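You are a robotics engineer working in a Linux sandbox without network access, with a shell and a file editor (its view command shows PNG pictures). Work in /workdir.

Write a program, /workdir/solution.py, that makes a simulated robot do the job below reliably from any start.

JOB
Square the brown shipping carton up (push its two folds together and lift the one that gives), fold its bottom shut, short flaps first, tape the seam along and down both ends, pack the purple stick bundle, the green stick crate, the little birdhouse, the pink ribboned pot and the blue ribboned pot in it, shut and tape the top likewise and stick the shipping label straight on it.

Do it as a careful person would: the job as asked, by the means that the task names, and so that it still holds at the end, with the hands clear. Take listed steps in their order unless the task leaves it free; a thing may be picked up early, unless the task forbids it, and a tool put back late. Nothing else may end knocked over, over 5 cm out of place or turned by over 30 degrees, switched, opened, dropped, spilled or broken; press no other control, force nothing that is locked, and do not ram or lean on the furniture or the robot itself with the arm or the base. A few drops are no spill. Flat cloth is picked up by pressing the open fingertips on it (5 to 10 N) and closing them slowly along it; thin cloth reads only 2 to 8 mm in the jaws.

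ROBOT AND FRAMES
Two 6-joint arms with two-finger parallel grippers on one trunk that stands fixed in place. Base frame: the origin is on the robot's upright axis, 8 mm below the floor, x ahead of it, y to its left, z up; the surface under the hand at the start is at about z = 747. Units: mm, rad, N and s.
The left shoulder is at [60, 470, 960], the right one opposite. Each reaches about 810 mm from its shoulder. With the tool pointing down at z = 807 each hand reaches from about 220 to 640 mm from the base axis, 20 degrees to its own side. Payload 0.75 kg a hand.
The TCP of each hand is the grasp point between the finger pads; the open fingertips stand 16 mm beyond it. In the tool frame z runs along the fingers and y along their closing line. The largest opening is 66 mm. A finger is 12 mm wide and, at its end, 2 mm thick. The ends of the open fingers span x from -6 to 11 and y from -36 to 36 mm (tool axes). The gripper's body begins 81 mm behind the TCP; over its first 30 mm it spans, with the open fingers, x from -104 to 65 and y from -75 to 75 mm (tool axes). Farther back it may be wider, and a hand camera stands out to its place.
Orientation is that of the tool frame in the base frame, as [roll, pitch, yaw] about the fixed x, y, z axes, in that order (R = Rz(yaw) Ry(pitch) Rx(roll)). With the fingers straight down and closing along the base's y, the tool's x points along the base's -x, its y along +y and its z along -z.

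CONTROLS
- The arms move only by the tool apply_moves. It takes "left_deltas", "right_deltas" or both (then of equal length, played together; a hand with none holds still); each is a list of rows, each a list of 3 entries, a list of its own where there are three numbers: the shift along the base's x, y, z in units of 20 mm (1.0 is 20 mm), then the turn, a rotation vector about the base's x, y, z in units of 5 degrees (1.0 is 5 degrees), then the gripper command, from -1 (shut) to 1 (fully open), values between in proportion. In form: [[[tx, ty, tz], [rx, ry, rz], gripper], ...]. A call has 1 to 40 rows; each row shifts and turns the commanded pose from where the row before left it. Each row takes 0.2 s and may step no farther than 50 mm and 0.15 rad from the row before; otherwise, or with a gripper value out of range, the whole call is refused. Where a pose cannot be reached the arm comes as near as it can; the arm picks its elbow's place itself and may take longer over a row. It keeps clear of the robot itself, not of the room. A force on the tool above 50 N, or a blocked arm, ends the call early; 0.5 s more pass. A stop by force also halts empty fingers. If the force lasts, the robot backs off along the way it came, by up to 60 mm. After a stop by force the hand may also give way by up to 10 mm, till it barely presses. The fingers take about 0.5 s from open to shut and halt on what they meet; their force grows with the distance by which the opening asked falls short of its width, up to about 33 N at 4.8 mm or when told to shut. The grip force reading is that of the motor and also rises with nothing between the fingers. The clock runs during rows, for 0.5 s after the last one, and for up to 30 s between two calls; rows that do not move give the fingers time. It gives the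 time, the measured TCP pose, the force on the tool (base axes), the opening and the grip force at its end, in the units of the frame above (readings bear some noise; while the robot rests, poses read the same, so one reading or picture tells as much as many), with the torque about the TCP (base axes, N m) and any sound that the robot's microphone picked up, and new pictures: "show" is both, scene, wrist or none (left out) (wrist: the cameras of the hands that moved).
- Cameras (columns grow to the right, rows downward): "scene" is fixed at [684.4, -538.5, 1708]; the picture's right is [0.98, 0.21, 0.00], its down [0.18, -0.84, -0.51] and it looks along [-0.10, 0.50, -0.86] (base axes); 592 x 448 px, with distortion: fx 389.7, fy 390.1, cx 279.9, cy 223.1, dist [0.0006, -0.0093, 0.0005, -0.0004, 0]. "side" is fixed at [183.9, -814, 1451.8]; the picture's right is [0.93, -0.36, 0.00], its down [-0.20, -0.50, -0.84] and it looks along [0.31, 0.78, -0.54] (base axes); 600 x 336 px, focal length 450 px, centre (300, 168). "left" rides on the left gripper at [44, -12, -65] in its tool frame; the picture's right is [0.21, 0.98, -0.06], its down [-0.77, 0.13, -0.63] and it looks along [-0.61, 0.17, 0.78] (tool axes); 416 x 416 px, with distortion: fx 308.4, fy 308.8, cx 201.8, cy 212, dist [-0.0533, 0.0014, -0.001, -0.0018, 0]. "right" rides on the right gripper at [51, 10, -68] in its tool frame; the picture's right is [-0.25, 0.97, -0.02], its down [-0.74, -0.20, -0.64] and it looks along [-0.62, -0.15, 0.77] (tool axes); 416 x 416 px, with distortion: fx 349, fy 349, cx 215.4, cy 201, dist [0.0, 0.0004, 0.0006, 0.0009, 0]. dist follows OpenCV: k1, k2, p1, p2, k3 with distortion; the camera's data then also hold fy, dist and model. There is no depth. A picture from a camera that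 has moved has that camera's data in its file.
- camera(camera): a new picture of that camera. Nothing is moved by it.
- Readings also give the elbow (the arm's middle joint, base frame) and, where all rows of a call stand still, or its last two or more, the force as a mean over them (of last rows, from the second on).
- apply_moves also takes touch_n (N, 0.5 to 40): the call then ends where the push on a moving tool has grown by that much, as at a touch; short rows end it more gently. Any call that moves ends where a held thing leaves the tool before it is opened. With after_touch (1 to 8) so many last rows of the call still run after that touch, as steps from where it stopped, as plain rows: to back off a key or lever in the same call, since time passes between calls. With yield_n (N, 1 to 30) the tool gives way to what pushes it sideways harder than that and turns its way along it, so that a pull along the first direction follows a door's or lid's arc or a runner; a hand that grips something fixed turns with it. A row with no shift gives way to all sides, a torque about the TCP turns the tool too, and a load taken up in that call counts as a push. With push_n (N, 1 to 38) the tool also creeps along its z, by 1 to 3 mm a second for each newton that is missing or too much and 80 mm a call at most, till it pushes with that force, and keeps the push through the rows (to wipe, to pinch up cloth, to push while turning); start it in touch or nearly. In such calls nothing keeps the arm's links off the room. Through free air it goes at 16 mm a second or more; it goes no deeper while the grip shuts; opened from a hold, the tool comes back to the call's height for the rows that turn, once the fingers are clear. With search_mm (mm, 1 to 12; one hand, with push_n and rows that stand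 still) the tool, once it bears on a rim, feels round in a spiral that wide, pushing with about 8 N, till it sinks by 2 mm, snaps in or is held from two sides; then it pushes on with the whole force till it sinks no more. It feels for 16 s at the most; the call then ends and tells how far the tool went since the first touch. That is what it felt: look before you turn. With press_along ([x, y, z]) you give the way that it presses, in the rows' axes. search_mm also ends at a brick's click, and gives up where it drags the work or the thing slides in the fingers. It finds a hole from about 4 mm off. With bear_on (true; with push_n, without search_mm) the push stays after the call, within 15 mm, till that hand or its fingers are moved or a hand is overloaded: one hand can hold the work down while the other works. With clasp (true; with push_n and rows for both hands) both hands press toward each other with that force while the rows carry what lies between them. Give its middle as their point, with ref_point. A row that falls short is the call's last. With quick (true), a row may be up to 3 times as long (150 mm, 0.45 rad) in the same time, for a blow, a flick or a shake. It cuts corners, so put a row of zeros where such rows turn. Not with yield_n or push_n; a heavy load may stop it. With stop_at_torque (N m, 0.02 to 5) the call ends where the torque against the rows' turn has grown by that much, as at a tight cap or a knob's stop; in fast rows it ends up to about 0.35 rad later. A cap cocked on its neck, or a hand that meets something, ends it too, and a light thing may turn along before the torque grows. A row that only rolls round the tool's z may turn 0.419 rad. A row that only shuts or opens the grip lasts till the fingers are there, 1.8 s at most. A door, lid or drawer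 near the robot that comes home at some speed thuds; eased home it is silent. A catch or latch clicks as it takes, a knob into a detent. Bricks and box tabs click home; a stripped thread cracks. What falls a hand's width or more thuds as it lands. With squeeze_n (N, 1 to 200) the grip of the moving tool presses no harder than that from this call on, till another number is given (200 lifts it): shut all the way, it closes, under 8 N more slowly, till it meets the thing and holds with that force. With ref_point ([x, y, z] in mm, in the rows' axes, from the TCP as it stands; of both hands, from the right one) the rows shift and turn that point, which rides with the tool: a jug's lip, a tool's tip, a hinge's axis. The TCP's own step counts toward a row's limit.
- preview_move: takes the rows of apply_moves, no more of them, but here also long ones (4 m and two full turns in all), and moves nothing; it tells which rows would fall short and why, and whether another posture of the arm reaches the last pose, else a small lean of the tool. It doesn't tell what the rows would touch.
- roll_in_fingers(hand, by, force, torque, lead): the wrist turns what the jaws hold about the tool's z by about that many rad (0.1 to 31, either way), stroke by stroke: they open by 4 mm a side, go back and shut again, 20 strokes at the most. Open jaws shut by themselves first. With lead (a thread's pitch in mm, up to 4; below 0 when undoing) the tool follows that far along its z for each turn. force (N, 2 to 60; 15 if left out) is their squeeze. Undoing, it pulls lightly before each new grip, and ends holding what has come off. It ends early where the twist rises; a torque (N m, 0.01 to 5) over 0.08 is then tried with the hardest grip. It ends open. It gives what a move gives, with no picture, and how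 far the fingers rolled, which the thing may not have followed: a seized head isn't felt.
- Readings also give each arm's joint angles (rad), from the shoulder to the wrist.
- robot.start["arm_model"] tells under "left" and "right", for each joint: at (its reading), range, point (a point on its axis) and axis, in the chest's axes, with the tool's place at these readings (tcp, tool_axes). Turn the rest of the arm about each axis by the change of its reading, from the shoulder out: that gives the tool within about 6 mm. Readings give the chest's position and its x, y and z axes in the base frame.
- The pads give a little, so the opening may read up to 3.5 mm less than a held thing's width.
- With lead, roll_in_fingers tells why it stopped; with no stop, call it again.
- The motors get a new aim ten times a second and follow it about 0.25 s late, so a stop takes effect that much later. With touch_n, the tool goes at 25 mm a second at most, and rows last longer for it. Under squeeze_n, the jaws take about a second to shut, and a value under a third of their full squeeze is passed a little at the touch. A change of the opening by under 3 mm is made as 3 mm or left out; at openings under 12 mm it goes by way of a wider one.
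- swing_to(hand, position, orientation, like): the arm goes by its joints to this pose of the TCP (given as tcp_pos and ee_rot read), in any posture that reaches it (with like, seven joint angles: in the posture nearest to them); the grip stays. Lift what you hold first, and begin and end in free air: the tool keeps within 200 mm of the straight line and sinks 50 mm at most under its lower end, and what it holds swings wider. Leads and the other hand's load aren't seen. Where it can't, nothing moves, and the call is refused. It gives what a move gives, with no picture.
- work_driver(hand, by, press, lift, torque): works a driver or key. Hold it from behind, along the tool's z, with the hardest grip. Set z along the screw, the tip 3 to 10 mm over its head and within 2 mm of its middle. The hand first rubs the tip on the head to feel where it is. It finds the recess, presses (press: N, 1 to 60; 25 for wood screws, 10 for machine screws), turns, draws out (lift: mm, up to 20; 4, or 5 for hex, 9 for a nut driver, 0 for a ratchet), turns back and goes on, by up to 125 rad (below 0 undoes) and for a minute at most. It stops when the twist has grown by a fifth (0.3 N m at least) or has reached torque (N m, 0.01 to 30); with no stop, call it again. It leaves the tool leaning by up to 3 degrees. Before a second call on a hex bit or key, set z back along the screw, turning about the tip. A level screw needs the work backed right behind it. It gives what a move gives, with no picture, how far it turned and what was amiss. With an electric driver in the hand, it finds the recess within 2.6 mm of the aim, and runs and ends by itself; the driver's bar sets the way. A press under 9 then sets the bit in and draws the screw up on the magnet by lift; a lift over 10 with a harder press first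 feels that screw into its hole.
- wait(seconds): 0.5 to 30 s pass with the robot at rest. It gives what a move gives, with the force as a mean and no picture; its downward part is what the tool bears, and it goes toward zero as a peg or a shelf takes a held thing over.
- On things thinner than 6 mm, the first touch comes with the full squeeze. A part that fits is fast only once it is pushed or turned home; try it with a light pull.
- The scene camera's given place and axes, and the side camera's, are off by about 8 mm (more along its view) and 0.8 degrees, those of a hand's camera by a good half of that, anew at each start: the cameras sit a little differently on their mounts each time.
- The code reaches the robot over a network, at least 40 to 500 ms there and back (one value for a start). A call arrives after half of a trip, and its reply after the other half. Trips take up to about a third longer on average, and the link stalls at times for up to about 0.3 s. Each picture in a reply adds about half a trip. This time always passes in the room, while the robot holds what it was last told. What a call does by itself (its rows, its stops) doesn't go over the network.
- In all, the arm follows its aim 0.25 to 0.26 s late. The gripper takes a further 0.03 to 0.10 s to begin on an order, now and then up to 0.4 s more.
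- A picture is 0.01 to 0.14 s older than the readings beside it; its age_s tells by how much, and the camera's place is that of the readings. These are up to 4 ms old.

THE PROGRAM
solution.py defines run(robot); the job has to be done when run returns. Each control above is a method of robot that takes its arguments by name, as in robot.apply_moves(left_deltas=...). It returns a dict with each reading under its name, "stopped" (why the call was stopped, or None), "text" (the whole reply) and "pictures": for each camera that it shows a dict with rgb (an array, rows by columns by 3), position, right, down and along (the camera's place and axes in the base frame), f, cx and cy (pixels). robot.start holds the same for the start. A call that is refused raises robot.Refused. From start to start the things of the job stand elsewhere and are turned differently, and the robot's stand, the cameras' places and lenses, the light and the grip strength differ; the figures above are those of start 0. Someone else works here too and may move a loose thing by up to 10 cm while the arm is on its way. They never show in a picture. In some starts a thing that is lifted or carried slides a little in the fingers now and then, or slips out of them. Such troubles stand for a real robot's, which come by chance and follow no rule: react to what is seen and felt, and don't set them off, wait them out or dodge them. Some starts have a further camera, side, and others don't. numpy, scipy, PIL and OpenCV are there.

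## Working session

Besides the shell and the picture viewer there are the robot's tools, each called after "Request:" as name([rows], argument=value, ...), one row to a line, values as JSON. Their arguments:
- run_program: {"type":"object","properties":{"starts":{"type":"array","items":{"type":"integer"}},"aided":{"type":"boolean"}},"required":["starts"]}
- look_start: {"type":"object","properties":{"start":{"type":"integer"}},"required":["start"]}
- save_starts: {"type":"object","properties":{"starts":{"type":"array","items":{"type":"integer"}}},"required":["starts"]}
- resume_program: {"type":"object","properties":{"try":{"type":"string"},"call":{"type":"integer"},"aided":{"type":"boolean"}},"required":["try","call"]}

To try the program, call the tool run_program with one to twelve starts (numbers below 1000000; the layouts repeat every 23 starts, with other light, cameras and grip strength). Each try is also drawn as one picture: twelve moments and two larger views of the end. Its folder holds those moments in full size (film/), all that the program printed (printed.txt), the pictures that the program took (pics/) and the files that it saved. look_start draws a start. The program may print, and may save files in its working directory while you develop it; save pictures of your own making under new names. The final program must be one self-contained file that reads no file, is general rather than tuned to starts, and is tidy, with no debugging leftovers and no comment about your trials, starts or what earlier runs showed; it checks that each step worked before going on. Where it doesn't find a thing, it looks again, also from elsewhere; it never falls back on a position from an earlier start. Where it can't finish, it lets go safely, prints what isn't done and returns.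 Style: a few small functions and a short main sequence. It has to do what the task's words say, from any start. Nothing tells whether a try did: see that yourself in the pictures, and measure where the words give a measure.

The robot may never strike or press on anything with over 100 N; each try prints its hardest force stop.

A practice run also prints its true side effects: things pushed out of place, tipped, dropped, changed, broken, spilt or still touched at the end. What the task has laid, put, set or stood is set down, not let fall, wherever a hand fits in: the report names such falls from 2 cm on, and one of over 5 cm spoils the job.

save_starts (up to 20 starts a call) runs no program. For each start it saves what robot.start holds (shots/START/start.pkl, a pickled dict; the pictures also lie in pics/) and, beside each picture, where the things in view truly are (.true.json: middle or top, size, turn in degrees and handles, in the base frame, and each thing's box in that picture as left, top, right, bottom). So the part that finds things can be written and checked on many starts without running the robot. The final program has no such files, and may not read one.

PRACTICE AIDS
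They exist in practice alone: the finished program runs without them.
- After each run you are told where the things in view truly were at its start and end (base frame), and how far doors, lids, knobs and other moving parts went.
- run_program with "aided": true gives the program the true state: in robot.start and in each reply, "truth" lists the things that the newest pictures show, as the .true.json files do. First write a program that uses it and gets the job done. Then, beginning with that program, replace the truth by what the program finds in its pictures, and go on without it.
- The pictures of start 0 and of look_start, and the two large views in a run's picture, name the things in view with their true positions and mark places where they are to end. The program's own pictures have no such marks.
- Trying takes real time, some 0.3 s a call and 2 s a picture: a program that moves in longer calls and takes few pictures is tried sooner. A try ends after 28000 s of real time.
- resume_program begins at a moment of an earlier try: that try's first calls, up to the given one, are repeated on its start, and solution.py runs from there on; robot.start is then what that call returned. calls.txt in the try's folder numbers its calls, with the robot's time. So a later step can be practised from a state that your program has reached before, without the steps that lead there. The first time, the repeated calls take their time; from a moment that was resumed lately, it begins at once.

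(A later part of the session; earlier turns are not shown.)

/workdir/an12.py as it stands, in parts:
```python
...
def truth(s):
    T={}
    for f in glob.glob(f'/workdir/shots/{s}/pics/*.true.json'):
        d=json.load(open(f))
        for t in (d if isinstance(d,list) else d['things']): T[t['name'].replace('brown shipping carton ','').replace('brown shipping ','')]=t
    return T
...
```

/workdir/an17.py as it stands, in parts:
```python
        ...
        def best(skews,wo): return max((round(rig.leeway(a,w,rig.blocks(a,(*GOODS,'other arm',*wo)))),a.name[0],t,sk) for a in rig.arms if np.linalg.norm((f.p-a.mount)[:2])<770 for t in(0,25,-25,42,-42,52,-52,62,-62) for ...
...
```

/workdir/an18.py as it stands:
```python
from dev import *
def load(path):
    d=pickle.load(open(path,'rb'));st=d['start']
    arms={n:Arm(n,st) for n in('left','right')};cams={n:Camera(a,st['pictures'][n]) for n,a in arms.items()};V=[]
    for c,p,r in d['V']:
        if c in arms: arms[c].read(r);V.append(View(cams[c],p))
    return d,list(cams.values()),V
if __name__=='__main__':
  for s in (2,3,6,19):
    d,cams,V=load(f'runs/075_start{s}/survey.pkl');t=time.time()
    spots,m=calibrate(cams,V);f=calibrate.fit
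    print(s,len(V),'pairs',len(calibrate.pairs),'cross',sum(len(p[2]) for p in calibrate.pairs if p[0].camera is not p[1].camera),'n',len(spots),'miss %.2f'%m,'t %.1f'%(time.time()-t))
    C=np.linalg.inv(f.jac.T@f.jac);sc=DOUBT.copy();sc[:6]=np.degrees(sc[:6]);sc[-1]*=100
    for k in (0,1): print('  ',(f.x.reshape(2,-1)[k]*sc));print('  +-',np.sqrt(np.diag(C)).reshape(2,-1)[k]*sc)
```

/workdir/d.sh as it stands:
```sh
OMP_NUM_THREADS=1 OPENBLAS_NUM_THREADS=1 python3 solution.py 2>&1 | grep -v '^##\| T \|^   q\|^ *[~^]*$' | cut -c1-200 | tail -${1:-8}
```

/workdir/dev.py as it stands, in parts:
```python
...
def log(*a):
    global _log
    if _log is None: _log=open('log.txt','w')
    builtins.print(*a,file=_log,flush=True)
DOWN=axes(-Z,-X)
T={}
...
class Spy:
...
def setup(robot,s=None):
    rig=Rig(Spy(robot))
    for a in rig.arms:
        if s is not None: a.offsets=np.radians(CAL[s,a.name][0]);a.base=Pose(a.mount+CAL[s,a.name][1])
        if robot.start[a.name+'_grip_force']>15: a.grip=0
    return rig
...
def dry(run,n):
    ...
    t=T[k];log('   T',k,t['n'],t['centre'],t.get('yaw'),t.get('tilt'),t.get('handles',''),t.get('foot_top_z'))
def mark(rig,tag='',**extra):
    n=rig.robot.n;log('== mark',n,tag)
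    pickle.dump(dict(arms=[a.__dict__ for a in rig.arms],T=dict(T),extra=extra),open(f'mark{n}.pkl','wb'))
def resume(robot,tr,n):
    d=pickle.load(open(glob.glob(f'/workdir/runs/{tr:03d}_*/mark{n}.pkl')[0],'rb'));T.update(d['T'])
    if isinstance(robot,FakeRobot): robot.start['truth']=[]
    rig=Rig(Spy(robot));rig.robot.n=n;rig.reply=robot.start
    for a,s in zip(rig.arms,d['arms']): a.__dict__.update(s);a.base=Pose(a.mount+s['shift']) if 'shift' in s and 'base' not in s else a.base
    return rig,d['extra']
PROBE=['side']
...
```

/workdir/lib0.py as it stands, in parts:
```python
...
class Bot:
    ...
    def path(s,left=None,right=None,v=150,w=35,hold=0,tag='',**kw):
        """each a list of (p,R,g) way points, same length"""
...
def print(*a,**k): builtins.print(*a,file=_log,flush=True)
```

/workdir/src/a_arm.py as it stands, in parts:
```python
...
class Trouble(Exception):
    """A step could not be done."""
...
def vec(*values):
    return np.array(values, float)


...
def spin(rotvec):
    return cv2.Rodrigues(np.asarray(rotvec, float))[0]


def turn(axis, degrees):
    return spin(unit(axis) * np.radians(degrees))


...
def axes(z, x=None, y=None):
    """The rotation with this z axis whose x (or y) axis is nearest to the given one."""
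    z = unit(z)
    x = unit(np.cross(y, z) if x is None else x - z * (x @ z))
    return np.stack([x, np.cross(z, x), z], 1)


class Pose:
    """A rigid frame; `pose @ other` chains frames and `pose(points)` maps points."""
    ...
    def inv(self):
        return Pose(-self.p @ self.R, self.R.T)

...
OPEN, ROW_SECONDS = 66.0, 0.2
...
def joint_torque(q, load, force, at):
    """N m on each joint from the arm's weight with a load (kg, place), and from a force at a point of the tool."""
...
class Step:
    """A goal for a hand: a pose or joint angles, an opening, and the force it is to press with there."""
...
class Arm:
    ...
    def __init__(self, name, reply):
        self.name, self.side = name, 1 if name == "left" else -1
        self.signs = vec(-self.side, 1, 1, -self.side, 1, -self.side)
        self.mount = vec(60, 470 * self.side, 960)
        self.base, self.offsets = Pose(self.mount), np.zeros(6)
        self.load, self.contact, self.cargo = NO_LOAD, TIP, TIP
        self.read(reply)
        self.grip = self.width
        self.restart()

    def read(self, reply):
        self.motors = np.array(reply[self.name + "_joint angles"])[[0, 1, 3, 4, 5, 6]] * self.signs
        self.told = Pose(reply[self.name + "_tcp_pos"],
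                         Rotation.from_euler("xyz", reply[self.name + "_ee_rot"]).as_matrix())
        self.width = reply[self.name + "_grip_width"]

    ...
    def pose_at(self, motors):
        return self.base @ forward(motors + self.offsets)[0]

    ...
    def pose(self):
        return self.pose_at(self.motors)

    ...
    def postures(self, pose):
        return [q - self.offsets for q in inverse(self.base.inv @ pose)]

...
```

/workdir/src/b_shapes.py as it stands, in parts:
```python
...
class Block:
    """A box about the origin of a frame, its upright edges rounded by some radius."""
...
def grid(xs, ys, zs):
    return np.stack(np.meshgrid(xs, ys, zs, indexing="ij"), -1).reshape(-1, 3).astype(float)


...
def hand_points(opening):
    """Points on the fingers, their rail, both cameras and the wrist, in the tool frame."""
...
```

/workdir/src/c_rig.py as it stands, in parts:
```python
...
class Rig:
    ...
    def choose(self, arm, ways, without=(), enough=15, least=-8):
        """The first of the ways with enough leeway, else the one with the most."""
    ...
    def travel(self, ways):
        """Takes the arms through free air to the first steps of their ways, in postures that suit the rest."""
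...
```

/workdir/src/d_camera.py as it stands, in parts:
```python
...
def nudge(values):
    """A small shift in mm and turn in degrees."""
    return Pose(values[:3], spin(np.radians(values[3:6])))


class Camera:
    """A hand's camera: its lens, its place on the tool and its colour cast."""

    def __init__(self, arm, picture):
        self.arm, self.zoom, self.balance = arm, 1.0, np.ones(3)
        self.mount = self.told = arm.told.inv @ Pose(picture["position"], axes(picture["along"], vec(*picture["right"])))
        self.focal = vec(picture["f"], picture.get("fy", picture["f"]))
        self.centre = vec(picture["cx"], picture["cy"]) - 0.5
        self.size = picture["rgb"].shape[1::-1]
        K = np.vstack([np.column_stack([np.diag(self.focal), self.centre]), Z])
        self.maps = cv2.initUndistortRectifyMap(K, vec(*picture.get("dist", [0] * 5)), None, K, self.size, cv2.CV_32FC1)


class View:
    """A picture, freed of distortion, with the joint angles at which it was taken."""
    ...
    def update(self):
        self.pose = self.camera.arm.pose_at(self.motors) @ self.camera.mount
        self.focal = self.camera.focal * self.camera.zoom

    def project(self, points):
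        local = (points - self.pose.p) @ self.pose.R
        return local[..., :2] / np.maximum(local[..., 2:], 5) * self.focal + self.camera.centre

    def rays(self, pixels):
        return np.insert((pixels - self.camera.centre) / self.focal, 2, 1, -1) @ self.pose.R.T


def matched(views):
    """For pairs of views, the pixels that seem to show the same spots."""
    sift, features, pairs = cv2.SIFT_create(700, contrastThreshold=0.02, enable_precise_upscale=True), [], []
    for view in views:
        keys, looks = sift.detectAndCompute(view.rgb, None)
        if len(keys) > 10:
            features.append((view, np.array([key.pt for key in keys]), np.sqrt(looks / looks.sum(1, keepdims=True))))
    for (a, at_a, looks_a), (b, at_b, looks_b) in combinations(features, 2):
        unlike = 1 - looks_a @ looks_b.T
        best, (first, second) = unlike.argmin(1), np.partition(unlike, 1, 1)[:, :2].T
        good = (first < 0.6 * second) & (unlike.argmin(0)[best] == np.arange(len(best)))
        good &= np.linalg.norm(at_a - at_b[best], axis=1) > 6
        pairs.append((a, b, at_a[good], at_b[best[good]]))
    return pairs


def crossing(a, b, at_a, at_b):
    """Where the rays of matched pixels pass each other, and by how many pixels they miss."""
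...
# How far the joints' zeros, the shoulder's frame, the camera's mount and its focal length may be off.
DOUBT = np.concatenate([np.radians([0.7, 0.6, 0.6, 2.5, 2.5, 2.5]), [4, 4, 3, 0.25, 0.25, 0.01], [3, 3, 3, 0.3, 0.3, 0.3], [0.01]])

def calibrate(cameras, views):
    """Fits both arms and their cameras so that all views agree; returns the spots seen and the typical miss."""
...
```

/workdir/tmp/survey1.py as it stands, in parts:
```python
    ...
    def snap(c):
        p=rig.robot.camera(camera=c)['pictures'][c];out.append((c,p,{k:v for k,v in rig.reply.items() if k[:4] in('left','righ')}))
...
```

```bash
cd /workdir && cat > an19.py <<'E'
from an18 import *
import dev
np.set_printoptions(precision=2)
def fwd(q,e):
    # e: upper, fore, hand lengths, twist of shoulder, elbow, roll, pitch axes
    waist=spin(Z*q[0])@spin(X*e[3])
    elbow=waist@spin(Y*(q[1]+ELBOW_CRANK))[:,2]*(UPPER_ARM+e[0])
    fo=waist@spin(Y*q[1])@spin(vec(e[4],0,e[5]))@spin(Y*q[2])
    R=fo@spin(Z*q[3])@spin(X*e[6])@spin(Y*q[4])@spin(X*e[7])@spin(Z*q[5])
    return Pose(elbow+fo[:,2]*(FOREARM+e[1])+R[:,2]*HAND,R)
for s in map(int,sys.argv[1:]):
    d,cams,V=load(f'runs/075_start{s}/survey.pkl');calibrate(cams,V);pairs=calibrate.pairs;x0=calibrate.fit.x.reshape(2,-1)
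    G=[joint_torque(v.motors,NO_LOAD,Z*0,TIP)[0] for v in V]
    D=np.concatenate([DOUBT,[2,2,.01],np.radians([.3]*5),np.radians([.001,.1,.1,.5,.5,.001])]);sc=D.copy();sc[:6]*=57.3;sc[22:]*=57.3;sc[18]*=100
    for nm,idx in dict(plain=np.r_[0:6,12:19],shift=np.r_[0:9,12:19],tilt=np.r_[0:6,9:19],base=np.r_[0:19],links=np.r_[0:6,12:21],twist=np.r_[0:6,12:27],flex=np.r_[0:6,12:19,27:33],baselinks=np.r_[0:21],all=np.r_[0:33]).items():
        def res(y):
            x=np.zeros((2,len(D)));x[:,idx]=y.reshape(2,-1);x*=D
            for v,g in zip(V,G):
                p=x[cams.index(v.camera)];v.pose=(nudge(p[6:])+v.camera.arm.mount)@fwd(v.motors+p[:6]+g*p[27:],p[19:])@v.camera.told@nudge(p[12:]);v.focal=v.camera.focal*(1+p[18])
            m=np.concatenate([crossing(*p)[1] for p in pairs])*2
            return np.concatenate([m/np.hypot(1,m)*.6,y])
        r=least_squares(res,np.pad(x0,((0,0),(0,len(D)-19)))[:,idx].ravel(),max_nfev=12)
        print(s,nm,'%.1f'%r.cost)
        if nm=='all': print((r.x.reshape(2,-1)*sc)[:,np.r_[6:11,19:33]])
E
export OMP_NUM_THREADS=1; (python3 an19.py 2 3 > tmp/o1 &  python3 an19.py 6 19 > tmp/o2; wait); cat tmp/o1 tmp/o2
```

```text
2 plain 547.8
2 shift 539.3
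2 tilt 524.9
2 base 523.9
2 links 537.0
2 twist 439.6
2 flex 457.1
2 baselinks 517.7
2 all 396.1
[[-0.07 -0.56 -0.46  0.15  0.09 -1.47  1.01  0.    0.    0.13 -0.13  0.04  0.1  -0.    0.    0.   -0.27 -0.62 -0.  ]
 [ 0.07  0.56  0.46 -0.1  -0.09  1.17 -0.13  0.    0.18 -0.13  0.05 -0.02  0.   -0.   -0.02 -0.02  0.26  0.3  -0.  ]]
3 plain 549.3
3 shift 526.9
3 tilt 527.3
3 base 523.3
3 links 504.9
3 twist 471.6
3 flex 471.1
3 baselinks 501.8
3 all 425.8
[[ 0.13 -1.87 -1.94  0.4   0.14  0.37  0.74 -0.    0.08 -0.02 -0.15 -0.12 -0.02  0.   -0.07  0.16 -0.23  0.13  0.  ]
 [-0.13  1.87  1.94 -0.18 -0.14 -1.92  1.77 -0.    0.02 -0.14  0.08 -0.03 -0.07  0.   -0.01  0.01 -0.22 -0.03  0.  ]]
6 plain 471.8
6 shift 459.2
6 tilt 445.8
6 base 445.5
6 links 447.2
6 twist 375.0
6 flex 396.8
6 baselinks 436.5
6 all 348.0
[[ 0.54  0.85  1.48 -0.04 -0.23 -0.59 -0.84 -0.   -0.15 -0.03  0.12  0.05 -0.09 -0.   -0.03 -0.02 -0.14  0.08 -0.  ]
 [-0.54 -0.85 -1.48 -0.12  0.23  0.89  0.1   0.   -0.1   0.08 -0.    0.06  0.08 -0.   -0.    0.06 -0.25  0.06 -0.  ]]
19 plain 469.4
19 shift 468.0
19 tilt 463.0
19 base 461.3
19 links 448.1
19 twist 395.8
19 flex 405.2
19 baselinks 444.5
19 all 366.1
[[ 0.06 -0.01  0.71 -0.07 -0.04  0.34 -0.34  0.    0.04 -0.01  0.01 -0.02 -0.03  0.   -0.02  0.06  0.43  0.69  0.  ]
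 [-0.06  0.01 -0.71 -0.01  0.04 -1.73  1.03 -0.    0.02  0.03 -0.04 -0.07 -0.08 -0.    0.04  0.01  0.21  0.07 -0.  ]]
```

```bash
cd /workdir && sed -i 's/\[4, 4, 3, 0.25, 0.25, 0.01\], \[3, 3, 3, 0.3, 0.3, 0.3\], \[0.01\]/[1, 1, 1, 0.1, 0.1, 0.01], [3, 3, 4, 0.3, 0.3, 0.3], [0.01]/' src/d_camera.py && cat an12.py | head -40 && cat > an20.py <<'E'
from an18 import *
import an12
for s in range(23):
    t=an12.truth(s);print(s,' '.join(f"{k.split()[0][:3]}{k.split()[-1][:3]}({v['centre'][0]:.0f},{v['centre'][1]:.0f},{v.get('yaw',0):.0f})" for k,v in sorted(t.items()) if 'flap' not in k and 'wall' not in k))
for s in (2,19):
    d,cams,V=load(f'runs/075_start{s}/survey.pkl');P=grid(np.arange(200,781,50),np.arange(560,-601,-50),(740,));n=0
    for v in V:
        p=v.project(P).round().astype(int);ok=(p>=0).all(1)&(p<416).all(1);p=np.clip(p,0,415)
        same=[w.rgb for w in V if w.camera is v.camera];fin=np.max(same,(0,3))<130
        n=n+(ok&~fin[p[:,1],p[:,0]])
    print(n.reshape(12,-1))
E
python3 an20.py
```

```text
from dev import *
import json
def truth(s):
    T={}
    for f in glob.glob(f'/workdir/shots/{s}/pics/*.true.json'):
        d=json.load(open(f))
        for t in (d if isinstance(d,list) else d['things']): T[t['name'].replace('brown shipping carton ','').replace('brown shipping ','')]=t
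    return T
def blocks(T):
    out={}
    for k,t in T.items():
        if k.split()[-1] in('bundle','crate','birdhouse','pot'): out[k]=Block(Pose(t['centre'],turn(Z,t['yaw'])),t['size'],24 if 'pot' in k else 0)
    if 'red tape gun' in T:
        g=T['red tape gun'];G=Pose(g['centre'],turn(Z,g['yaw']))
        out['roll']=Block(G@Pose((30,7,0)),(110,110,56),55);out['handle']=Block(G@Pose((-93,-17,0)),(120,24,34));out['nose']=Block(G@Pose((112,-33,0),turn(Z,-32)),(92,36,56),12)
    return out
if __name__=='__main__':
  for s in range(23):
    T=truth(s);c=T['carton'];F=Pose((*c['centre'][:2],c['foot_top_z'][0]),turn(Z,c['yaw']+90));b=list(blocks(T).values())
    l=[clearance((F@placed(TIP,vec(a,128,1),turn(X,-8)@DOWN))(hand_points(0)),b) for a in(-38,0,38)]
    r=[clearance((F@placed(vec(0,-33,16),vec(a,-296,3),turn(X,16)@DOWN))(hand_points(66)),b) for a in(-38,0,38)]
    g=T.get('red tape gun',{});lb=T.get('shipping label',{})
    print(s,len(b),F.p,round(F.yaw),'L',np.round(l),'R',np.round(r),'gun',g.get('centre'),g.get('yaw'),'label',lb.get('centre'),lb.get('yaw'),{k[:5]:t['tilt'] for k,t in T.items() if t.get('tilt')})Traceback (most recent call last):
  File "/workdir/an20.py", line 4, in <module>
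    t=an12.truth(s);print(s,' '.join(f"{k.split()[0][:3]}{k.split()[-1][:3]}({v['centre'][0]:.0f},{v['centre'][1]:.0f},{v.get('yaw',0):.0f})" for k,v in sorted(t.items()) if 'flap' not in k and 'wall' not in k))
                            ~~~~~~~~^^^^^^^^^^^^^^^^^^^^^^^^^^^^^^^^^^^^^^^^^^^^^^^^^^^^^^^^^^^^^^^^^^^^^^^^^^^^^^^^^^^^^^^^^^^^^^^^^^^^^^^^^^^^^^^^^^^^^^^^^^^^^^^^^^^^^^^^^^^^^^^^^^^^^^^^^^^^^^^^^^^^^^^^^^^^^^
  File "/workdir/an20.py", line 4, in <genexpr>
    t=an12.truth(s);print(s,' '.join(f"{k.split()[0][:3]}{k.split()[-1][:3]}({v['centre'][0]:.0f},{v['centre'][1]:.0f},{v.get('yaw',0):.0f})" for k,v in sorted(t.items()) if 'flap' not in k and 'wall' not in k))
                                                                              ~^^^^^^^^^^
KeyError: 'centre'
```

```bash
cd /workdir && sed -i "s/if 'flap' not in k and 'wall' not in k))/if 'flap' not in k and 'wall' not in k and 'centre' in v))/; s/{k.split()\[0\]\[:3\]}{k.split()\[-1\]\[:3\]}/{k[:2]}/" an20.py && python3 an20.py
```

```text
0 bl(726,272,133) gr(339,274,88) li(656,253,127) pi(431,319,-156) pu(516,292,-144) sh(655,-393,-79)
1 bl(352,230,84) ca(472,12,-94) gr(583,216,-88) li(483,340,-154) pi(639,305,-94) pu(374,332,-7) sh(643,-416,-94)
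2 bl(526,440,-73) gr(447,301,70) li(378,403,108) pi(431,450,63) pu(250,453,4) sh(713,-205,-102)
3 bl(626,169,161) ca(426,45,-79) gr(330,310,40) li(627,61,-77) pi(587,408,41) pu(480,260,16) sh(665,-301,-83)
4 bl(551,295,-49) ca(439,-18,-89) gr(397,299,15) li(543,166,143) pi(657,175,-171) pu(437,184,126) sh(634,-390,-94)
5 bl(412,410,-10) ca(429,104,-90) gr(353,312,9) li(646,320,-153) pi(451,269,93) pu(643,146,-100) sh(690,-314,-88)
6 bl(606,-208,-114) ca(394,-118,-81) gr(484,112,178) li(602,25,-90) pi(617,179,133) pu(375,45,-174) sh(651,-456,-107)
7 bl(417,375,-140) ca(428,75,-85) gr(441,288,172) li(619,356,-35) pi(545,378,-1) pu(338,268,-67) sh(727,-279,-89)
8 bl(291,123,-174) ca(468,18,-109) gr(577,159,60) li(522,293,-19) pi(514,184,-129) pu(356,221,-153) sh(684,-391,-89)
9 bl(621,177,-132) ca(428,-75,-80) gr(449,122,-139) li(482,278,-1) or(502,-736,-87) pi(349,119,18) pu(654,-129,3) ri(503,-842,-87) sh(717,-431,-98) te(516,-656,-127)
10 bl(325,216,-178) ca(439,58,-91) gr(499,278,-31) li(406,254,35) pi(663,344,87) pu(347,356,67) sh(692,-323,-94)
11 bl(675,170,-46) ca(464,151,-89) gr(304,442,-93) li(466,471,-131) pi(507,379,-117) pu(642,385,125) re(432,-258,48) sh(673,-260,-89)
12 bl(479,243,-62) ca(411,-45,-89) gr(478,143,172) li(693,225,152) pi(613,132,163) pu(348,142,-1) sh(658,-422,-87)
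13 bl(548,270,-89) ca(444,91,-79) gr(414,322,-8) li(365,420,-122) pi(509,397,141) pu(652,373,122) sh(711,-287,-47)
14 bl(613,141,-29) ca(386,37,-91) gr(396,263,-105) li(528,343,27) pi(372,377,89) pu(316,257,-125) sh(611,-391,-98)
15 bl(523,345,66) ca(430,166,-83) gr(623,100,-50) li(326,334,167) or(517,-542,-124) pi(628,271,-175) pu(391,466,-142) ri(510,-630,-83) sh(676,-223,-83) st(701,-516,-81) te(446,-472,-117)
16 bl(604,122,-81) ca(384,20,-96) gr(511,323,30) li(654,341,2) pi(608,270,102) pu(402,236,18) sh(721,-366,-83)
17 bl(416,310,159) ca(445,88,-83) gr(582,342,142) li(645,234,29) pi(732,263,120) pu(526,286,154) sh(658,-364,-120)
18 bl(405,358,121) ca(452,81,-116) gr(344,274,174) li(615,180,-106) pi(515,364,72) pu(492,294,3) sh(586,-337,-110)
19 bl(535,296,-168) ca(426,81,-95) gr(371,316,-141) li(620,-34,-118) pi(599,199,133) pu(285,307,-72) re(426,-342,0) sh(673,-326,-99)
20 bl(614,267,35) ca(458,158,-87) gr(340,338,-150) li(537,339,109) pi(451,423,-64) pu(251,405,-99) sh(663,-253,-84)
21 bl(637,122,-100) ca(481,-27,-94) gr(460,145,-65) li(517,250,-66) pi(659,250,-178) pu(361,184,114) re(427,-418,53) sh(648,-456,-94)
22 bl(658,209,115) ca(420,40,-86) gr(334,312,-3) li(543,334,179) pi(436,221,112) pu(542,223,154) sh(662,-297,-119)
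[[ 1  1  1  1  1  1  1  1  1  1  0  0  0  0  0  0  1  1  1  1  1  0  0  0]
 [ 1  1  1  1  1  1  1  1  1  1  0  0  0  0  1  1  1  1  1  1  1  1  0  0]
 [ 1  1  1  1  1  2  1  1  1  1  0  0  2  1  1  1  1  1  1  1  0  0  0  0]
 [ 1  1  1  1  2  2  2  2  0  1  3  3  3  3  2  1  2  2  2  1  1  0  0  0]
 [ 1  1  1  2  3  3  3  2  4  3  3  4  4  4  3  2  2  3  3  2  1  1  0  0]
 [ 1  2  1  2  3  3  3  5  7  6  5  4  4  4  6  6  3  3  3  1  1  1  0  0]
 [ 1  0  1  2  3  4  7  8  9 12 10 10  9  8  7  8  6  4  4  4  1  1  1  0]
 [ 1  1  1  3  4  4  8 10 14 13 15 16 13 11 12 10  7  5  4  4  3  2  2  2]
 [ 1  1  2  5  5  7  8 12 13 16 14 14 15 14 15 11  8  7  6  5  3  3  2  1]
 [ 1  2  4  5  7  8 11 12 16 18 17 16 17 15 16 15 12  8  8  7  4  2  2  1]
 [ 2  3  4  5  7 11 13 15 17 18 18 16 16 16 16 18 14  9  7  7  5  4  1  1]
 [ 2  3  3  6  8 12 13 16 16 17 17 17 17 16 16 19 15 11  8  8  6  3  3  1]]
[[ 0  1  1  1  1  1  1  1  1  0  0  0  0  0  0  1  1  1  1  1  1  1  0  0]
 [ 1  1  1  1  1  2  1  1  1  1  1  0  1  1  1  1  1  1  1  1  1  1  0  0]
 [ 1  1  1  1  2  2  2  1  1  1  2  2  2  2  1  1  1  2  1  1  1  1  1  0]
 [ 0  0  0  2  2  2  2  2  2  3  4  3  3  3  3  2  2  2  2  2  1  0  0  1]
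 [ 1  0  2  2  3  3  2  4  4  5  4  4  4  5  5  4  2  3  3  3  2  0  0  0]
 [ 0  0  1  3  3  3  5  6  7  8  7  6  6  7  7  8  6  4  3  3  2  2  0  0]
 [ 1  2  2  3  4  4  7  8 12  9 10 10 11  9 11  8  8  6  5  4  2  2  2  1]
 [ 2  2  2  4  4  5  8  9 12 12 13 14 14 13 12 14  8  7  6  5  3  2  2  2]
 [ 2  2  3  4  4  7 11 12 15 14 14 13 16 17 14 15  9  8  8  5  4  3  1  1]
 [ 2  3  3  5  6  8 12 13 16 15 15 16 15 17 15 17 11  7  7  7  4  3  2  1]
 [ 2  3  4  6  8 13 11 16 16 15 16 16 16 16 15 17 13 10  8  7  7  4  3  1]
 [ 2  3  5  7  9 12 13 17 17 15 16 16 16 15 15 17 16 10  7  8  7  4  3  3]]
```

```bash
cd /workdir && python3 - <<'E'
s=open('src/d_camera.py').read()
i=s.index('def matched(')
s=s[:i]+'''def snap(rig, arm):
    rig.go(arm, None)
    return View(arm.camera, rig.robot.camera(camera=arm.name)["pictures"][arm.name])


def look(rig, arm, target, places, roll=0):
    """A list with a view of the target from the first of these places that the arm can take its camera to, if any."""
    ways = ([Step(Pose(place, axes(target - place, y=-X) @ turn(Z, 180 + arm.side * (roll + more))) @ arm.camera.mount.inv, OPEN)]
            for place in places for more in sorted(range(-150, 181, 30), key=abs))
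    try:
        way = rig.choose(arm, ways, enough=20, least=12)
    except Trouble:
        return []
    rig.travel({arm: way})
    return [snap(rig, arm)]


def park(rig, *arms):
    rig.travel({arm: [Step(Pose((290, 430 * arm.side, 1080), DOWN), OPEN)] for arm in arms})


def matched(views):
    """Pairs of pixels that seem to show the same spot, and the views that they lie in."""
    sift, features = cv2.SIFT_create(700, contrastThreshold=0.02, enable_precise_upscale=True), []
    for k, view in enumerate(views):
        keys, looks = sift.detectAndCompute(view.rgb, None)
        if len(keys) > 10:
            features.append((k, np.array([key.pt for key in keys]), np.sqrt(looks / looks.sum(1, keepdims=True))))
    pixels, owners = [], []
    for (a, at_a, looks_a), (b, at_b, looks_b) in combinations(features, 2):
        unlike = 1 - looks_a @ looks_b.T
        best, (first, second) = unlike.argmin(1), np.partition(unlike, 1, 1)[:, :2].T
        good = (first < 0.6 * second) & (unlike.argmin(0)[best] == np.arange(len(best)))
        good &= np.linalg.norm(at_a - at_b[best], axis=1) > 6
        pixels += zip(at_a[good], at_b[best[good]])
        owners += [(a, b)] * good.sum()
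    return np.reshape(pixels, (-1, 2, 2)), np.reshape(owners, (-1, 2)).astype(int)


def crossing(views, pixels, owners):
    """Where the rays of matched pixels pass each other, and by how many pixels they miss."""
    eyes = np.array([view.pose.p for view in views])[owners]
    u, v = np.einsum("nkij,nkj->kni", np.array([view.unproject for view in views])[owners], np.insert(pixels, 2, 1, -1))
    between = eyes[:, 1] - eyes[:, 0]
    normal, across_u, across_v = np.cross(u, v), np.cross(between, u), np.cross(between, v)
    depth = (across_v * normal).sum(1) / (normal * normal).sum(1)
    miss = (normal * between).sum(1) / np.sqrt((across_u ** 2 + across_v ** 2).sum(1))
    return eyes[:, 0] + u * depth[:, None], miss * views[0].focal[0]


# How far the joints' zeros, the shoulder's frame, the camera's mount and its focal length may be off.
DOUBT = vec(*np.radians([0.7, 0.6, 0.6, 2.5, 2.5, 2.5]), 1, 1, 1, 0.1, 0.1, 0.01, 3, 3, 4, 0.3, 0.3, 0.3, 0.01)


def calibrate(arms, views):
    """Fits both arms and their cameras so that all views agree; returns the spots that they show."""
    def misses(x, used):
        for arm, values in zip(arms, x.reshape(2, -1) * DOUBT):
            arm.offsets, arm.base = values[:6], nudge(values[6:]) + arm.mount
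            arm.camera.mount, arm.camera.zoom = arm.camera.told @ nudge(values[12:]), 1 + values[18]
        for view in views:
            view.update()
        return crossing(views, pixels[used], owners[used])[1]

    def errors(x, used, within):
        miss = misses(x, used) * 3 / within
        return np.concatenate([0.6 * miss / np.hypot(1, miss), x])

    pixels, owners = matched(views)
    x, pair = np.zeros(2 * len(DOUBT)), owners @ (len(views), 1)
    for within in (45, 12, 4, 1.5):
        used = np.abs(misses(x, ...)) < within
        used &= np.bincount(pair, used)[pair] >= 6
        if used.sum() < 1000:
            raise Trouble("the hands' pictures have too little in common")
        x = least_squares(errors, x, max_nfev=8, args=(used, within)).x
    misses(x, used);log('cal',used.sum(),len(used),'%.2f'%np.median(np.abs(misses(x,used))),*[np.degrees(a.offsets) for a in arms])
    return crossing(views, pixels[used], owners[used])[0]


# For the left arm, and mirrored for the right one: the camera's place, where it looks, and its roll.
SURVEY = [((300, 380, 1150), (330, 410, 740), 0), ((430, 270, 1130), (290, 270, 740), 90),
          ((420, 120, 1130), (300, 50, 740), 150), ((400, 80, 1150), (470, 170, 740), 30),
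          ((380, 250, 1150), (470, 410, 740), -60), ((500, 330, 1130), (580, 360, 740), -30),
          ((300, 350, 1120), (430, 130, 740), 60), ((280, 330, 1120), (620, 130, 770), 100),
          ((450, 350, 1080), (700, 80, 790), -30), ((330, 60, 1150), (640, 40, 760), 0),
          ((400, -30, 1050), (720, 40, 810), 120), ((450, 150, 1000), (750, 30, 830), 180),
          ((300, 150, 980), (720, 40, 820), -120), ((480, 20, 1100), (700, 40, 790), -90),
          ((380, 230, 950), (720, 50, 810), 40)]


def survey(rig):
    """Views of the whole table from both hands, with their wrists in all manner of postures."""
    views = []
    park(rig, *rig.arms)
    for arm in rig.arms:
        mirror = vec(1, arm.side, 1)
        for place, target, roll in SURVEY:
            views += look(rig, arm, mirror * target, [mirror * place], roll)
        park(rig, arm)
    return views
'''
s=s.replace('''        self.focal = self.camera.focal * self.camera.zoom

''','''        self.focal = self.camera.focal * self.camera.zoom
        self.unproject = self.pose.R @ np.linalg.inv(lens(self.focal, self.camera.centre))

''').replace('''
    def rays(self, pixels):
        return np.insert((pixels - self.camera.centre) / self.focal, 2, 1, -1) @ self.pose.R.T
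''','').replace("np.vstack([np.column_stack([np.diag(self.focal), self.centre]), Z])","lens(self.focal, self.centre)").replace('''class Camera:''','''def lens(focal, centre):
    return np.vstack([np.column_stack([np.diag(focal), centre]), Z])


class Camera:''')
open('src/d_camera.py','w').write(s)
s=open('src/a_arm.py').read()
s=s.replace("        self.grip = self.width\n","        self.grip, self.camera = self.width, Camera(self, reply[\"pictures\"][name])\n")
open('src/a_arm.py','w').write(s)
E
cat > solution.py <<'E'
import sys; sys.path.insert(0,'/workdir')
from dev import *
KEEP.clear()
@halting
def run(robot):
    rig=setup(robot);rig.room={'table':[Block(Pose((500,0,735)),(2000,2000,200))],'back':[Block(Pose((900,0,735)),(520,2000,600))]}
    V=survey(rig);log(len(V))
    pickle.dump(dict(V=V,T=T,arms=rig.arms),open('survey.pkl','wb'))
    return V
if __name__=='__main__':
  import dev
  N=[]
  for s in range(0,23,3):
    o=[];dry(lambda r:run(r),s);V=pickle.load(open('survey.pkl','rb'))['V']
    P=grid(np.arange(200,781,50),np.arange(560,-601,-50),(740,));n=0
    for v in V:
        p=v.project(P).round().astype(int);ok=(p>=0).all(1)&(p<v.camera.size).all(1);p=np.clip(p,0,np.array(v.camera.size)-1)
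        fin=np.zeros(v.rgb.shape[:2],np.uint8);H=hand_points(66)[-84:];H=H[H[:,2]>-40]
        for sd in(1,-1): cv2.fillConvexPoly(fin,cv2.convexHull(v.project(v.camera.arm.pose_at(v.motors)(H[H[:,1]*sd>0])).astype(np.int32)),1)
        n=n+(ok&(fin[p[:,1],p[:,0]]==0))
    N.append(n.reshape(12,-1))
  print(np.min(N,0));print(np.degrees([v.motors for v in V[:15]]).round())
E
sh d.sh 36
```

```text
skip left [ 400.   80. 1150.]
skip left [ 380. -120. 1020.]
skip right [ 400.  -80. 1150.]
skip right [ 380.  120. 1020.]
Traceback (most recent call last):
  File "/workdir/solution.py", line 14, in <module>
    o=[];dry(lambda r:run(r),s);V=pickle.load(open('survey.pkl','rb'))['V']
  File "/workdir/dev.py", line 71, in dry
    try: run(FakeRobot(n))
  File "/workdir/solution.py", line 14, in <lambda>
    o=[];dry(lambda r:run(r),s);V=pickle.load(open('survey.pkl','rb'))['V']
  File "/workdir/dev.py", line 16, in g
    try: f(robot)
  File "/workdir/solution.py", line 7, in run
    V=survey(rig);log(len(V))
  File "/workdir/src/d_camera.py", line 143, in survey
    views += look(rig, arm, mirror * target, [mirror * place], roll)
  File "/workdir/dev.py", line 127, in look
    w=rig.choose(arm,([Step(Pose(frm,axes(at-frm,x=vec(1,.1,.2))@turn(Z,r))@mount.inv,66)] for r in range(0,360,30)),least=12)
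  File "/workdir/src/c_rig.py", line 104, in choose
    for way in ways:
  File "/workdir/dev.py", line 127, in <genexpr>
    w=rig.choose(arm,([Step(Pose(frm,axes(at-frm,x=vec(1,.1,.2))@turn(Z,r))@mount.inv,66)] for r in range(0,360,30)),least=12)
  File "/workdir/src/a_arm.py", line 45, in axes
    x = unit(np.cross(y, z) if x is None else x - z * (x @ z))
ValueError: matmul: Input operand 1 has a mismatch in its core dimension 0, with gufunc signature (n?,k),(k,m?)->(n?,m?) (size 1 is different from 3)
```

```bash
cd /workdir && python3 - <<'E'
import re
s=open('dev.py').read()
def cut(s,name):
    m=re.search(r'^def '+name+r'\(.*?(?=^\S)',s,re.S|re.M);return s[:m.start()]+s[m.end():]
for n in('look','inspect','mark','resume','fresh'): s=cut(s,n)
s+='''def mark(rig,tag='',**extra):
    n=rig.robot.n;log('== mark',n,tag)
    pickle.dump(dict(rig={k:v for k,v in vars(rig).items() if k not in('robot','reply')},T=dict(T),extra=extra),open(f'mark{n}.pkl','wb'))
def resume(robot,tr,n,s='*'):
    d=pickle.load(open(glob.glob(f'/workdir/runs/{tr:03d}_start{s}/mark{n}.pkl')[0],'rb'));T.update(d['T'])
    if isinstance(robot,FakeRobot): robot.start['truth']=[]
    rig=Rig.__new__(Rig);vars(rig).update(d['rig']);rig.robot=Spy(robot);rig.robot.n=n;rig.reply=robot.start
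    return rig,d['extra']
'''
open('dev.py','w').write(s)
E
sh d.sh 36
```

```text
30
30
30
30
30
30
30
30
30
[[ 0  1  1  2  3  3  3  3  3  4  3  2  3  4  3  2  3  2  3  2  1  1  1  1]
 [ 0  0  2  2  3  3  4  4  5  4  3  2  3  4  4  4  3  2  3  2  3  2  1  0]
 [ 1  2  2  3  3  5  3  4  5  4  4  4  3  4  4  5  4  4  3  3  3  3  0  0]
 [ 1  2  3  4  5  6  6  5  5  5  5  5  4  5  4  6  4  6  5  3  3  1  0  0]
 [ 1  2  4  5  7  8  8  5  5  7  7  8  9  6  6  5  7  8  7  5  4  2  1  0]
 [ 1  2  3  6  7  7  7  7  9 10 11 11 11 10 10  7  7  7  7  6  3  3  2  2]
 [ 2  2  3  3  8  7  7 11 10 10 12 14 13 12 10 11  9  8  7  5  3  2  2  2]
 [ 1  1  2  4  6  7  9 11 12 15 16 17 17 15 14 10  9  9  8  4  4  3  2  1]
 [ 1  2  2  5  6  8  9 11 14 14 16 15 16 16 15 13 11  8  6  6  3  3  2  2]
 [ 2  3  3  4  5  8 11 11 13 16 16 16 17 16 16 12 11  8  6  6  3  3  3  3]
 [ 3  3  3  4  6  8 11 14 15 15 16 17 15 15 13 15 10  8  6  6  4  3  3  2]
 [ 2  3  3  5  6  9 13 13 15 16 15 16 15 15 15 15 14  8  6  4  4  3  3  2]]
[[  -6.   -7.  100.  -18.  106.  -26.]
 [ -40.   10.   80.   19.   97.  126.]
 [ -53.   30.   48.   13.  103.  114.]
 [ -40.   27.   51.  -15.   94.  -88.]
 [ -25.    4.   82.   -8.   92.  -71.]
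 [  -6.   22.   65.  -25.   92.  -52.]
 [ -28.   -9.  101.   -6.   89.   42.]
 [ -52.  -19.  115.   34.   71.   30.]
 [   2.   16.   96.  -65.   76.    8.]
 [ -50.   17.   65.   -5.   74.  -62.]
 [ -68.   47.   63.  -89.  -73.  -80.]
 [ -54.   33.   99.  111.   62.   21.]
 [ -54.   20.  139.  -18.  -74. -112.]
 [ -44.   29.   65.    3.   39. -112.]
 [ -31.    8.  117.  -39.   17.   33.]]
```

Request:
run_program(starts=[0,1,2,3,4,5,6,7,8,9,10,11], aided=true)

```text
start 0: the program ran to its end; ended at 322 s after 156 calls; force stops 0; side effects: none; picture: runs/076_start0/film.png
truly, at the start (base frame, mm): purple stick bundle middle [516.0, 292.0, 759.0], turned -144.0 degrees; brown shipping carton inside top [430.0, 64.0, 836.0], turned -103.0 degrees; green stick crate middle [339.0, 274.0, 763.0], turned 88.0 degrees; little birdhouse middle [656.0, 253.0, 778.0], turned 127.0 degrees; pink ribboned pot middle [431.0, 319.0, 778.0], turned -156.0 degrees; blue ribboned pot middle [726.0, 272.0, 778.0], turned 133.0 degrees; shipping label middle [655.0, -393.0, 823.0], turned -79.0 degrees; brown shipping carton back bottom flap middle [344.0, -90.0, 759.0], turned to 0.0 degrees (shut 90.0, open 0.0); brown shipping carton right bottom flap middle [340.0, -125.0, 752.0], turned to -0.0 degrees (shut 90.0, open 0.0); brown shipping carton back wall middle [435.0, -112.0, 759.0], turned to 178.0 degrees (shut 90.0, open 0.0); brown shipping carton left bottom flap middle [394.0, 108.0, 756.0], turned to 0.0 degrees (shut 90.0, open 0.0); brown shipping carton front bottom flap middle [382.0, 75.0, 749.0], turned to 0.0 degrees (shut 90.0, open 0.0); brown shipping carton right wall middle [427.0, -146.0, 752.0], turned to 2.0 degrees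 (shut 90.0, open 0.0); brown shipping carton left wall middle [482.0, 88.0, 756.0], turned to 2.0 degrees (shut 90.0, open 0.0); brown shipping carton back top flap middle [527.0, -133.0, 759.0], turned to 0.0 degrees (shut 90.0, open 0.0); brown shipping carton front top flap middle [565.0, 33.0, 749.0], turned to 0.0 degrees (shut 90.0, open 0.0)
truly, at the end (base frame, mm): brown shipping carton middle [474.0, 54.0, 749.0], turned -103.0 degrees; purple stick bundle middle [516.0, 292.0, 759.0], turned -144.0 degrees; brown shipping carton inside top [430.0, 64.0, 836.0], turned -103.0 degrees; green stick crate middle [339.0, 274.0, 763.0], turned 88.0 degrees; little birdhouse middle [656.0, 253.0, 778.0], turned 127.0 degrees; pink ribboned pot middle [431.0, 319.0, 778.0], turned -156.0 degrees; blue ribboned pot middle [726.0, 272.0, 778.0], turned 133.0 degrees; shipping label middle [655.0, -393.0, 823.0], turned -79.0 degrees; red tape gun middle [428.0, -360.0, 776.0], turned 54.0 degrees; teal satin reel middle [421.0, -589.0, 755.0], turned -92.0 degrees; orange satin reel middle [424.0, -667.0, 755.0], turned -92.0 degrees
truly, parts that move: brown shipping carton back bottom flap turns from 90 (shut) to 0 (open) degrees: 0 at the start, 0 to 0 on the way, 0 at the end; brown shipping carton right bottom flap turns from 90 (shut) to 0 (open) degrees: -0 at the start, -0 to -0 on the way, -0 at the end; brown shipping carton back wall turns from 90 (shut) to 0 (open) degrees: 178 at the start, 178 to 178 on the way, 178 at the end; brown shipping carton left bottom flap turns from 90 (shut) to 0 (open) degrees: 0 at the start, 0 to 0 on the way, 0 at the end; brown shipping carton front bottom flap turns from 90 (shut) to 0 (open) degrees: 0 at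 the start, 0 to 0 on the way, 0 at the end; brown shipping carton right wall turns from 90 (shut) to 0 (open) degrees: 2 at the start, 2 to 2 on the way, 2 at the end; brown shipping carton left wall turns from 90 (shut) to 0 (open) degrees: 2 at the start, 2 to 2 on the way, 2 at the end; brown shipping carton back top flap turns from 90 (shut) to 0 (open) degrees: 0 at the start, 0 to 0 on the way, 0 at the end

start 1: the program ran to its end; ended at 294 s after 148 calls; force stops 0; side effects: none; picture: runs/076_start1/film.png
truly, at the start (base frame, mm): brown shipping carton middle [472.0, 12.0, 752.0], turned -94.0 degrees; purple stick bundle middle [374.0, 332.0, 762.0], turned -7.0 degrees; brown shipping carton inside top [427.0, 15.0, 838.0], turned -94.0 degrees; green stick crate middle [583.0, 216.0, 766.0], turned -88.0 degrees; little birdhouse middle [483.0, 340.0, 781.0], turned -154.0 degrees; pink ribboned pot middle [639.0, 305.0, 780.0], turned -94.0 degrees; blue ribboned pot middle [352.0, 230.0, 780.0], turned 84.0 degrees; shipping label middle [643.0, -416.0, 825.0], turned -94.0 degrees; brown shipping carton back bottom flap middle [367.0, -151.0, 761.0], turned to 0.0 degrees (shut 90.0, open 0.0); brown shipping carton back wall middle [460.0, -157.0, 761.0], turned to 178.0 degrees (shut 90.0, open 0.0); brown shipping carton front bottom flap middle [378.0, 18.0, 752.0], turned to 0.0 degrees (shut 90.0, open 0.0); brown shipping carton left bottom flap middle [385.0, 53.0, 759.0], turned to 0.0 degrees (shut 90.0, open 0.0); brown shipping carton left wall middle [474.0, 47.0, 759.0], turned to 2.0 degrees (shut 90.0, open 0.0); brown shipping carton back top flap middle [554.0, -164.0, 761.0], turned to 0.0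 degrees (shut 90.0, open 0.0); brown shipping carton front top flap middle [566.0, 6.0, 752.0], turned to 0.0 degrees (shut 90.0, open 0.0); brown shipping carton left top flap middle [564.0, 41.0, 759.0], turned to 0.0 degrees (shut 90.0, open 0.0)
truly, at the end (base frame, mm): brown shipping carton middle [472.0, 12.0, 752.0], turned -94.0 degrees; purple stick bundle middle [374.0, 332.0, 762.0], turned -7.0 degrees; brown shipping carton inside top [427.0, 15.0, 838.0], turned -94.0 degrees; green stick crate middle [583.0, 216.0, 766.0], turned -88.0 degrees; little birdhouse middle [483.0, 340.0, 781.0], turned -154.0 degrees; pink ribboned pot middle [639.0, 305.0, 780.0], turned -94.0 degrees; blue ribboned pot middle [352.0, 230.0, 780.0], turned 84.0 degrees; shipping label middle [643.0, -416.0, 825.0], turned -94.0 degrees; red tape gun middle [407.0, -385.0, 779.0], turned 16.0 degrees; teal satin reel middle [417.0, -603.0, 758.0], turned -94.0 degrees; brown shipping carton right bottom flap middle [368.0, -186.0, 755.0], turned to -0.0 degrees (shut 90.0, open 0.0); brown shipping carton back bottom flap middle [367.0, -151.0, 761.0], turned to 0.0 degrees (shut 90.0, open 0.0); orange satin reel middle [417.0, -681.0, 758.0], turned -94.0 degrees; brown shipping carton right wall middle [458.0, -193.0, 755.0], turned to 2.0 degrees (shut 90.0, open 0.0)
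truly, parts that move: brown shipping carton back bottom flap turns from 90 (shut) to 0 (open) degrees: 0 at the start, 0 to 0 on the way, 0 at the end; brown shipping carton back wall turns from 90 (shut) to 0 (open) degrees: 178 at the start, 178 to 178 on the way, 178 at the end; brown shipping carton front bottom flap turns from 90 (shut) to 0 (open) degrees: 0 at the start, 0 to 0 on the way, 0 at the end; brown shipping carton left bottom flap turns from 90 (shut) to 0 (open) degrees: 0 at the start, 0 to 0 on the way, 0 at the end; brown shipping carton left wall turns from 90 (shut) to 0 (open) degrees: 2 at the start, 2 to 2 on the way, 2 at the end; brown shipping carton back top flap turns from 90 (shut) to 0 (open) degrees: 0 at the start, 0 to 0 on the way, 0 at the end; brown shipping carton front top flap turns from 90 (shut) to 0 (open) degrees: 0 at the start, 0 to 0 on the way, 0 at the end; brown shipping carton left top flap turns from 90 (shut) to 0 (open) degrees: 0 at the start, 0 to 0 on the way, 0 at the end

start 2: the program ran to its end; ended at 325 s after 150 calls; force stops 0; side effects: none; picture: runs/076_start2/film.png
truly, at the start (base frame, mm): purple stick bundle middle [250.0, 453.0, 745.0], turned 4.0 degrees; brown shipping carton inside top [237.0, 195.0, 821.0], turned -79.0 degrees; green stick crate middle [447.0, 301.0, 749.0], turned 70.0 degrees; little birdhouse middle [378.0, 403.0, 764.0], turned 108.0 degrees; pink ribboned pot middle [431.0, 450.0, 763.0], turned 63.0 degrees; blue ribboned pot middle [526.0, 440.0, 763.0], turned -73.0 degrees; shipping label middle [713.0, -205.0, 808.0], turned -102.0 degrees; brown shipping carton back wall middle [314.0, 37.0, 744.0], turned to 178.0 degrees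 (shut 90.0, open 0.0); brown shipping carton back bottom flap middle [222.0, 19.0, 744.0], turned to 0.0 degrees (shut 90.0, open 0.0); brown shipping carton right bottom flap middle [232.0, -15.0, 738.0], turned to -0.0 degrees (shut 90.0, open 0.0); brown shipping carton back top flap middle [406.0, 55.0, 744.0], turned to 0.0 degrees (shut 90.0, open 0.0); brown shipping carton right top flap middle [409.0, 20.0, 738.0], turned to -0.0 degrees (shut 90.0, open 0.0); brown shipping carton left wall middle [274.0, 238.0, 742.0], turned to 2.0 degrees (shut 90.0, open 0.0); brown shipping carton left bottom flap middle [185.0, 220.0, 742.0], turned to 0.0 degrees (shut 90.0, open 0.0); brown shipping carton front top flap middle [372.0, 222.0, 735.0], turned to 0.0 degrees (shut 90.0, open 0.0); brown shipping carton left top flap middle [362.0, 256.0, 742.0], turned to 0.0 degrees (shut 90.0, open 0.0)
truly, at the end (base frame, mm): purple stick bundle middle [250.0, 453.0, 745.0], turned 4.0 degrees; brown shipping carton inside top [237.0, 195.0, 821.0], turned -79.0 degrees; green stick crate middle [447.0, 301.0, 749.0], turned 70.0 degrees; little birdhouse middle [378.0, 403.0, 764.0], turned 108.0 degrees; pink ribboned pot middle [431.0, 450.0, 763.0], turned 63.0 degrees; blue ribboned pot middle [526.0, 440.0, 763.0], turned -73.0 degrees; shipping label middle [713.0, -205.0, 808.0], turned -102.0 degrees; teal satin reel middle [416.0, -452.0, 741.0], turned -86.0 degrees; orange satin reel middle [427.0, -529.0, 741.0], turned -86.0 degrees; brown shipping carton left top flap middle [362.0, 256.0, 742.0], turned to 0.0 degrees (shut 90.0, open 0.0); brown shipping carton left wall middle [274.0, 238.0, 742.0], turned to 2.0 degrees (shut 90.0, open 0.0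); brown shipping carton front top flap middle [372.0, 222.0, 735.0], turned to 0.0 degrees (shut 90.0, open 0.0); brown shipping carton left bottom flap middle [185.0, 220.0, 742.0], turned to 0.0 degrees (shut 90.0, open 0.0); ribbon post middle [430.0, -634.0, 787.0], turned -86.0 degrees; red tape gun middle [437.0, -189.0, 762.0], turned 89.0 degrees
truly, parts that move: brown shipping carton back wall turns from 90 (shut) to 0 (open) degrees: 178 at the start, 178 to 178 on the way, 178 at the end; brown shipping carton back bottom flap turns from 90 (shut) to 0 (open) degrees: 0 at the start, 0 to 0 on the way, 0 at the end; brown shipping carton right bottom flap turns from 90 (shut) to 0 (open) degrees: -0 at the start, -0 to -0 on the way, -0 at the end; brown shipping carton back top flap turns from 90 (shut) to 0 (open) degrees: 0 at the start, 0 to 0 on the way, 0 at the end; brown shipping carton right top flap turns from 90 (shut) to 0 (open) degrees: -0 at the start, -0 to -0 on the way, -0 at the end; brown shipping carton left wall turns from 90 (shut) to 0 (open) degrees: 2 at the start, 2 to 2 on the way, 2 at the end; brown shipping carton left bottom flap turns from 90 (shut) to 0 (open) degrees: 0 at the start, 0 to 0 on the way, 0 at the end; brown shipping carton front top flap turns from 90 (shut) to 0 (open) degrees: 0 at the start, 0 to 0 on the way, 0 at the end

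start 3: the program ran to its end; ended at 284 s after 130 calls; force stops 0; side effects: none; picture: runs/076_start3/film.png
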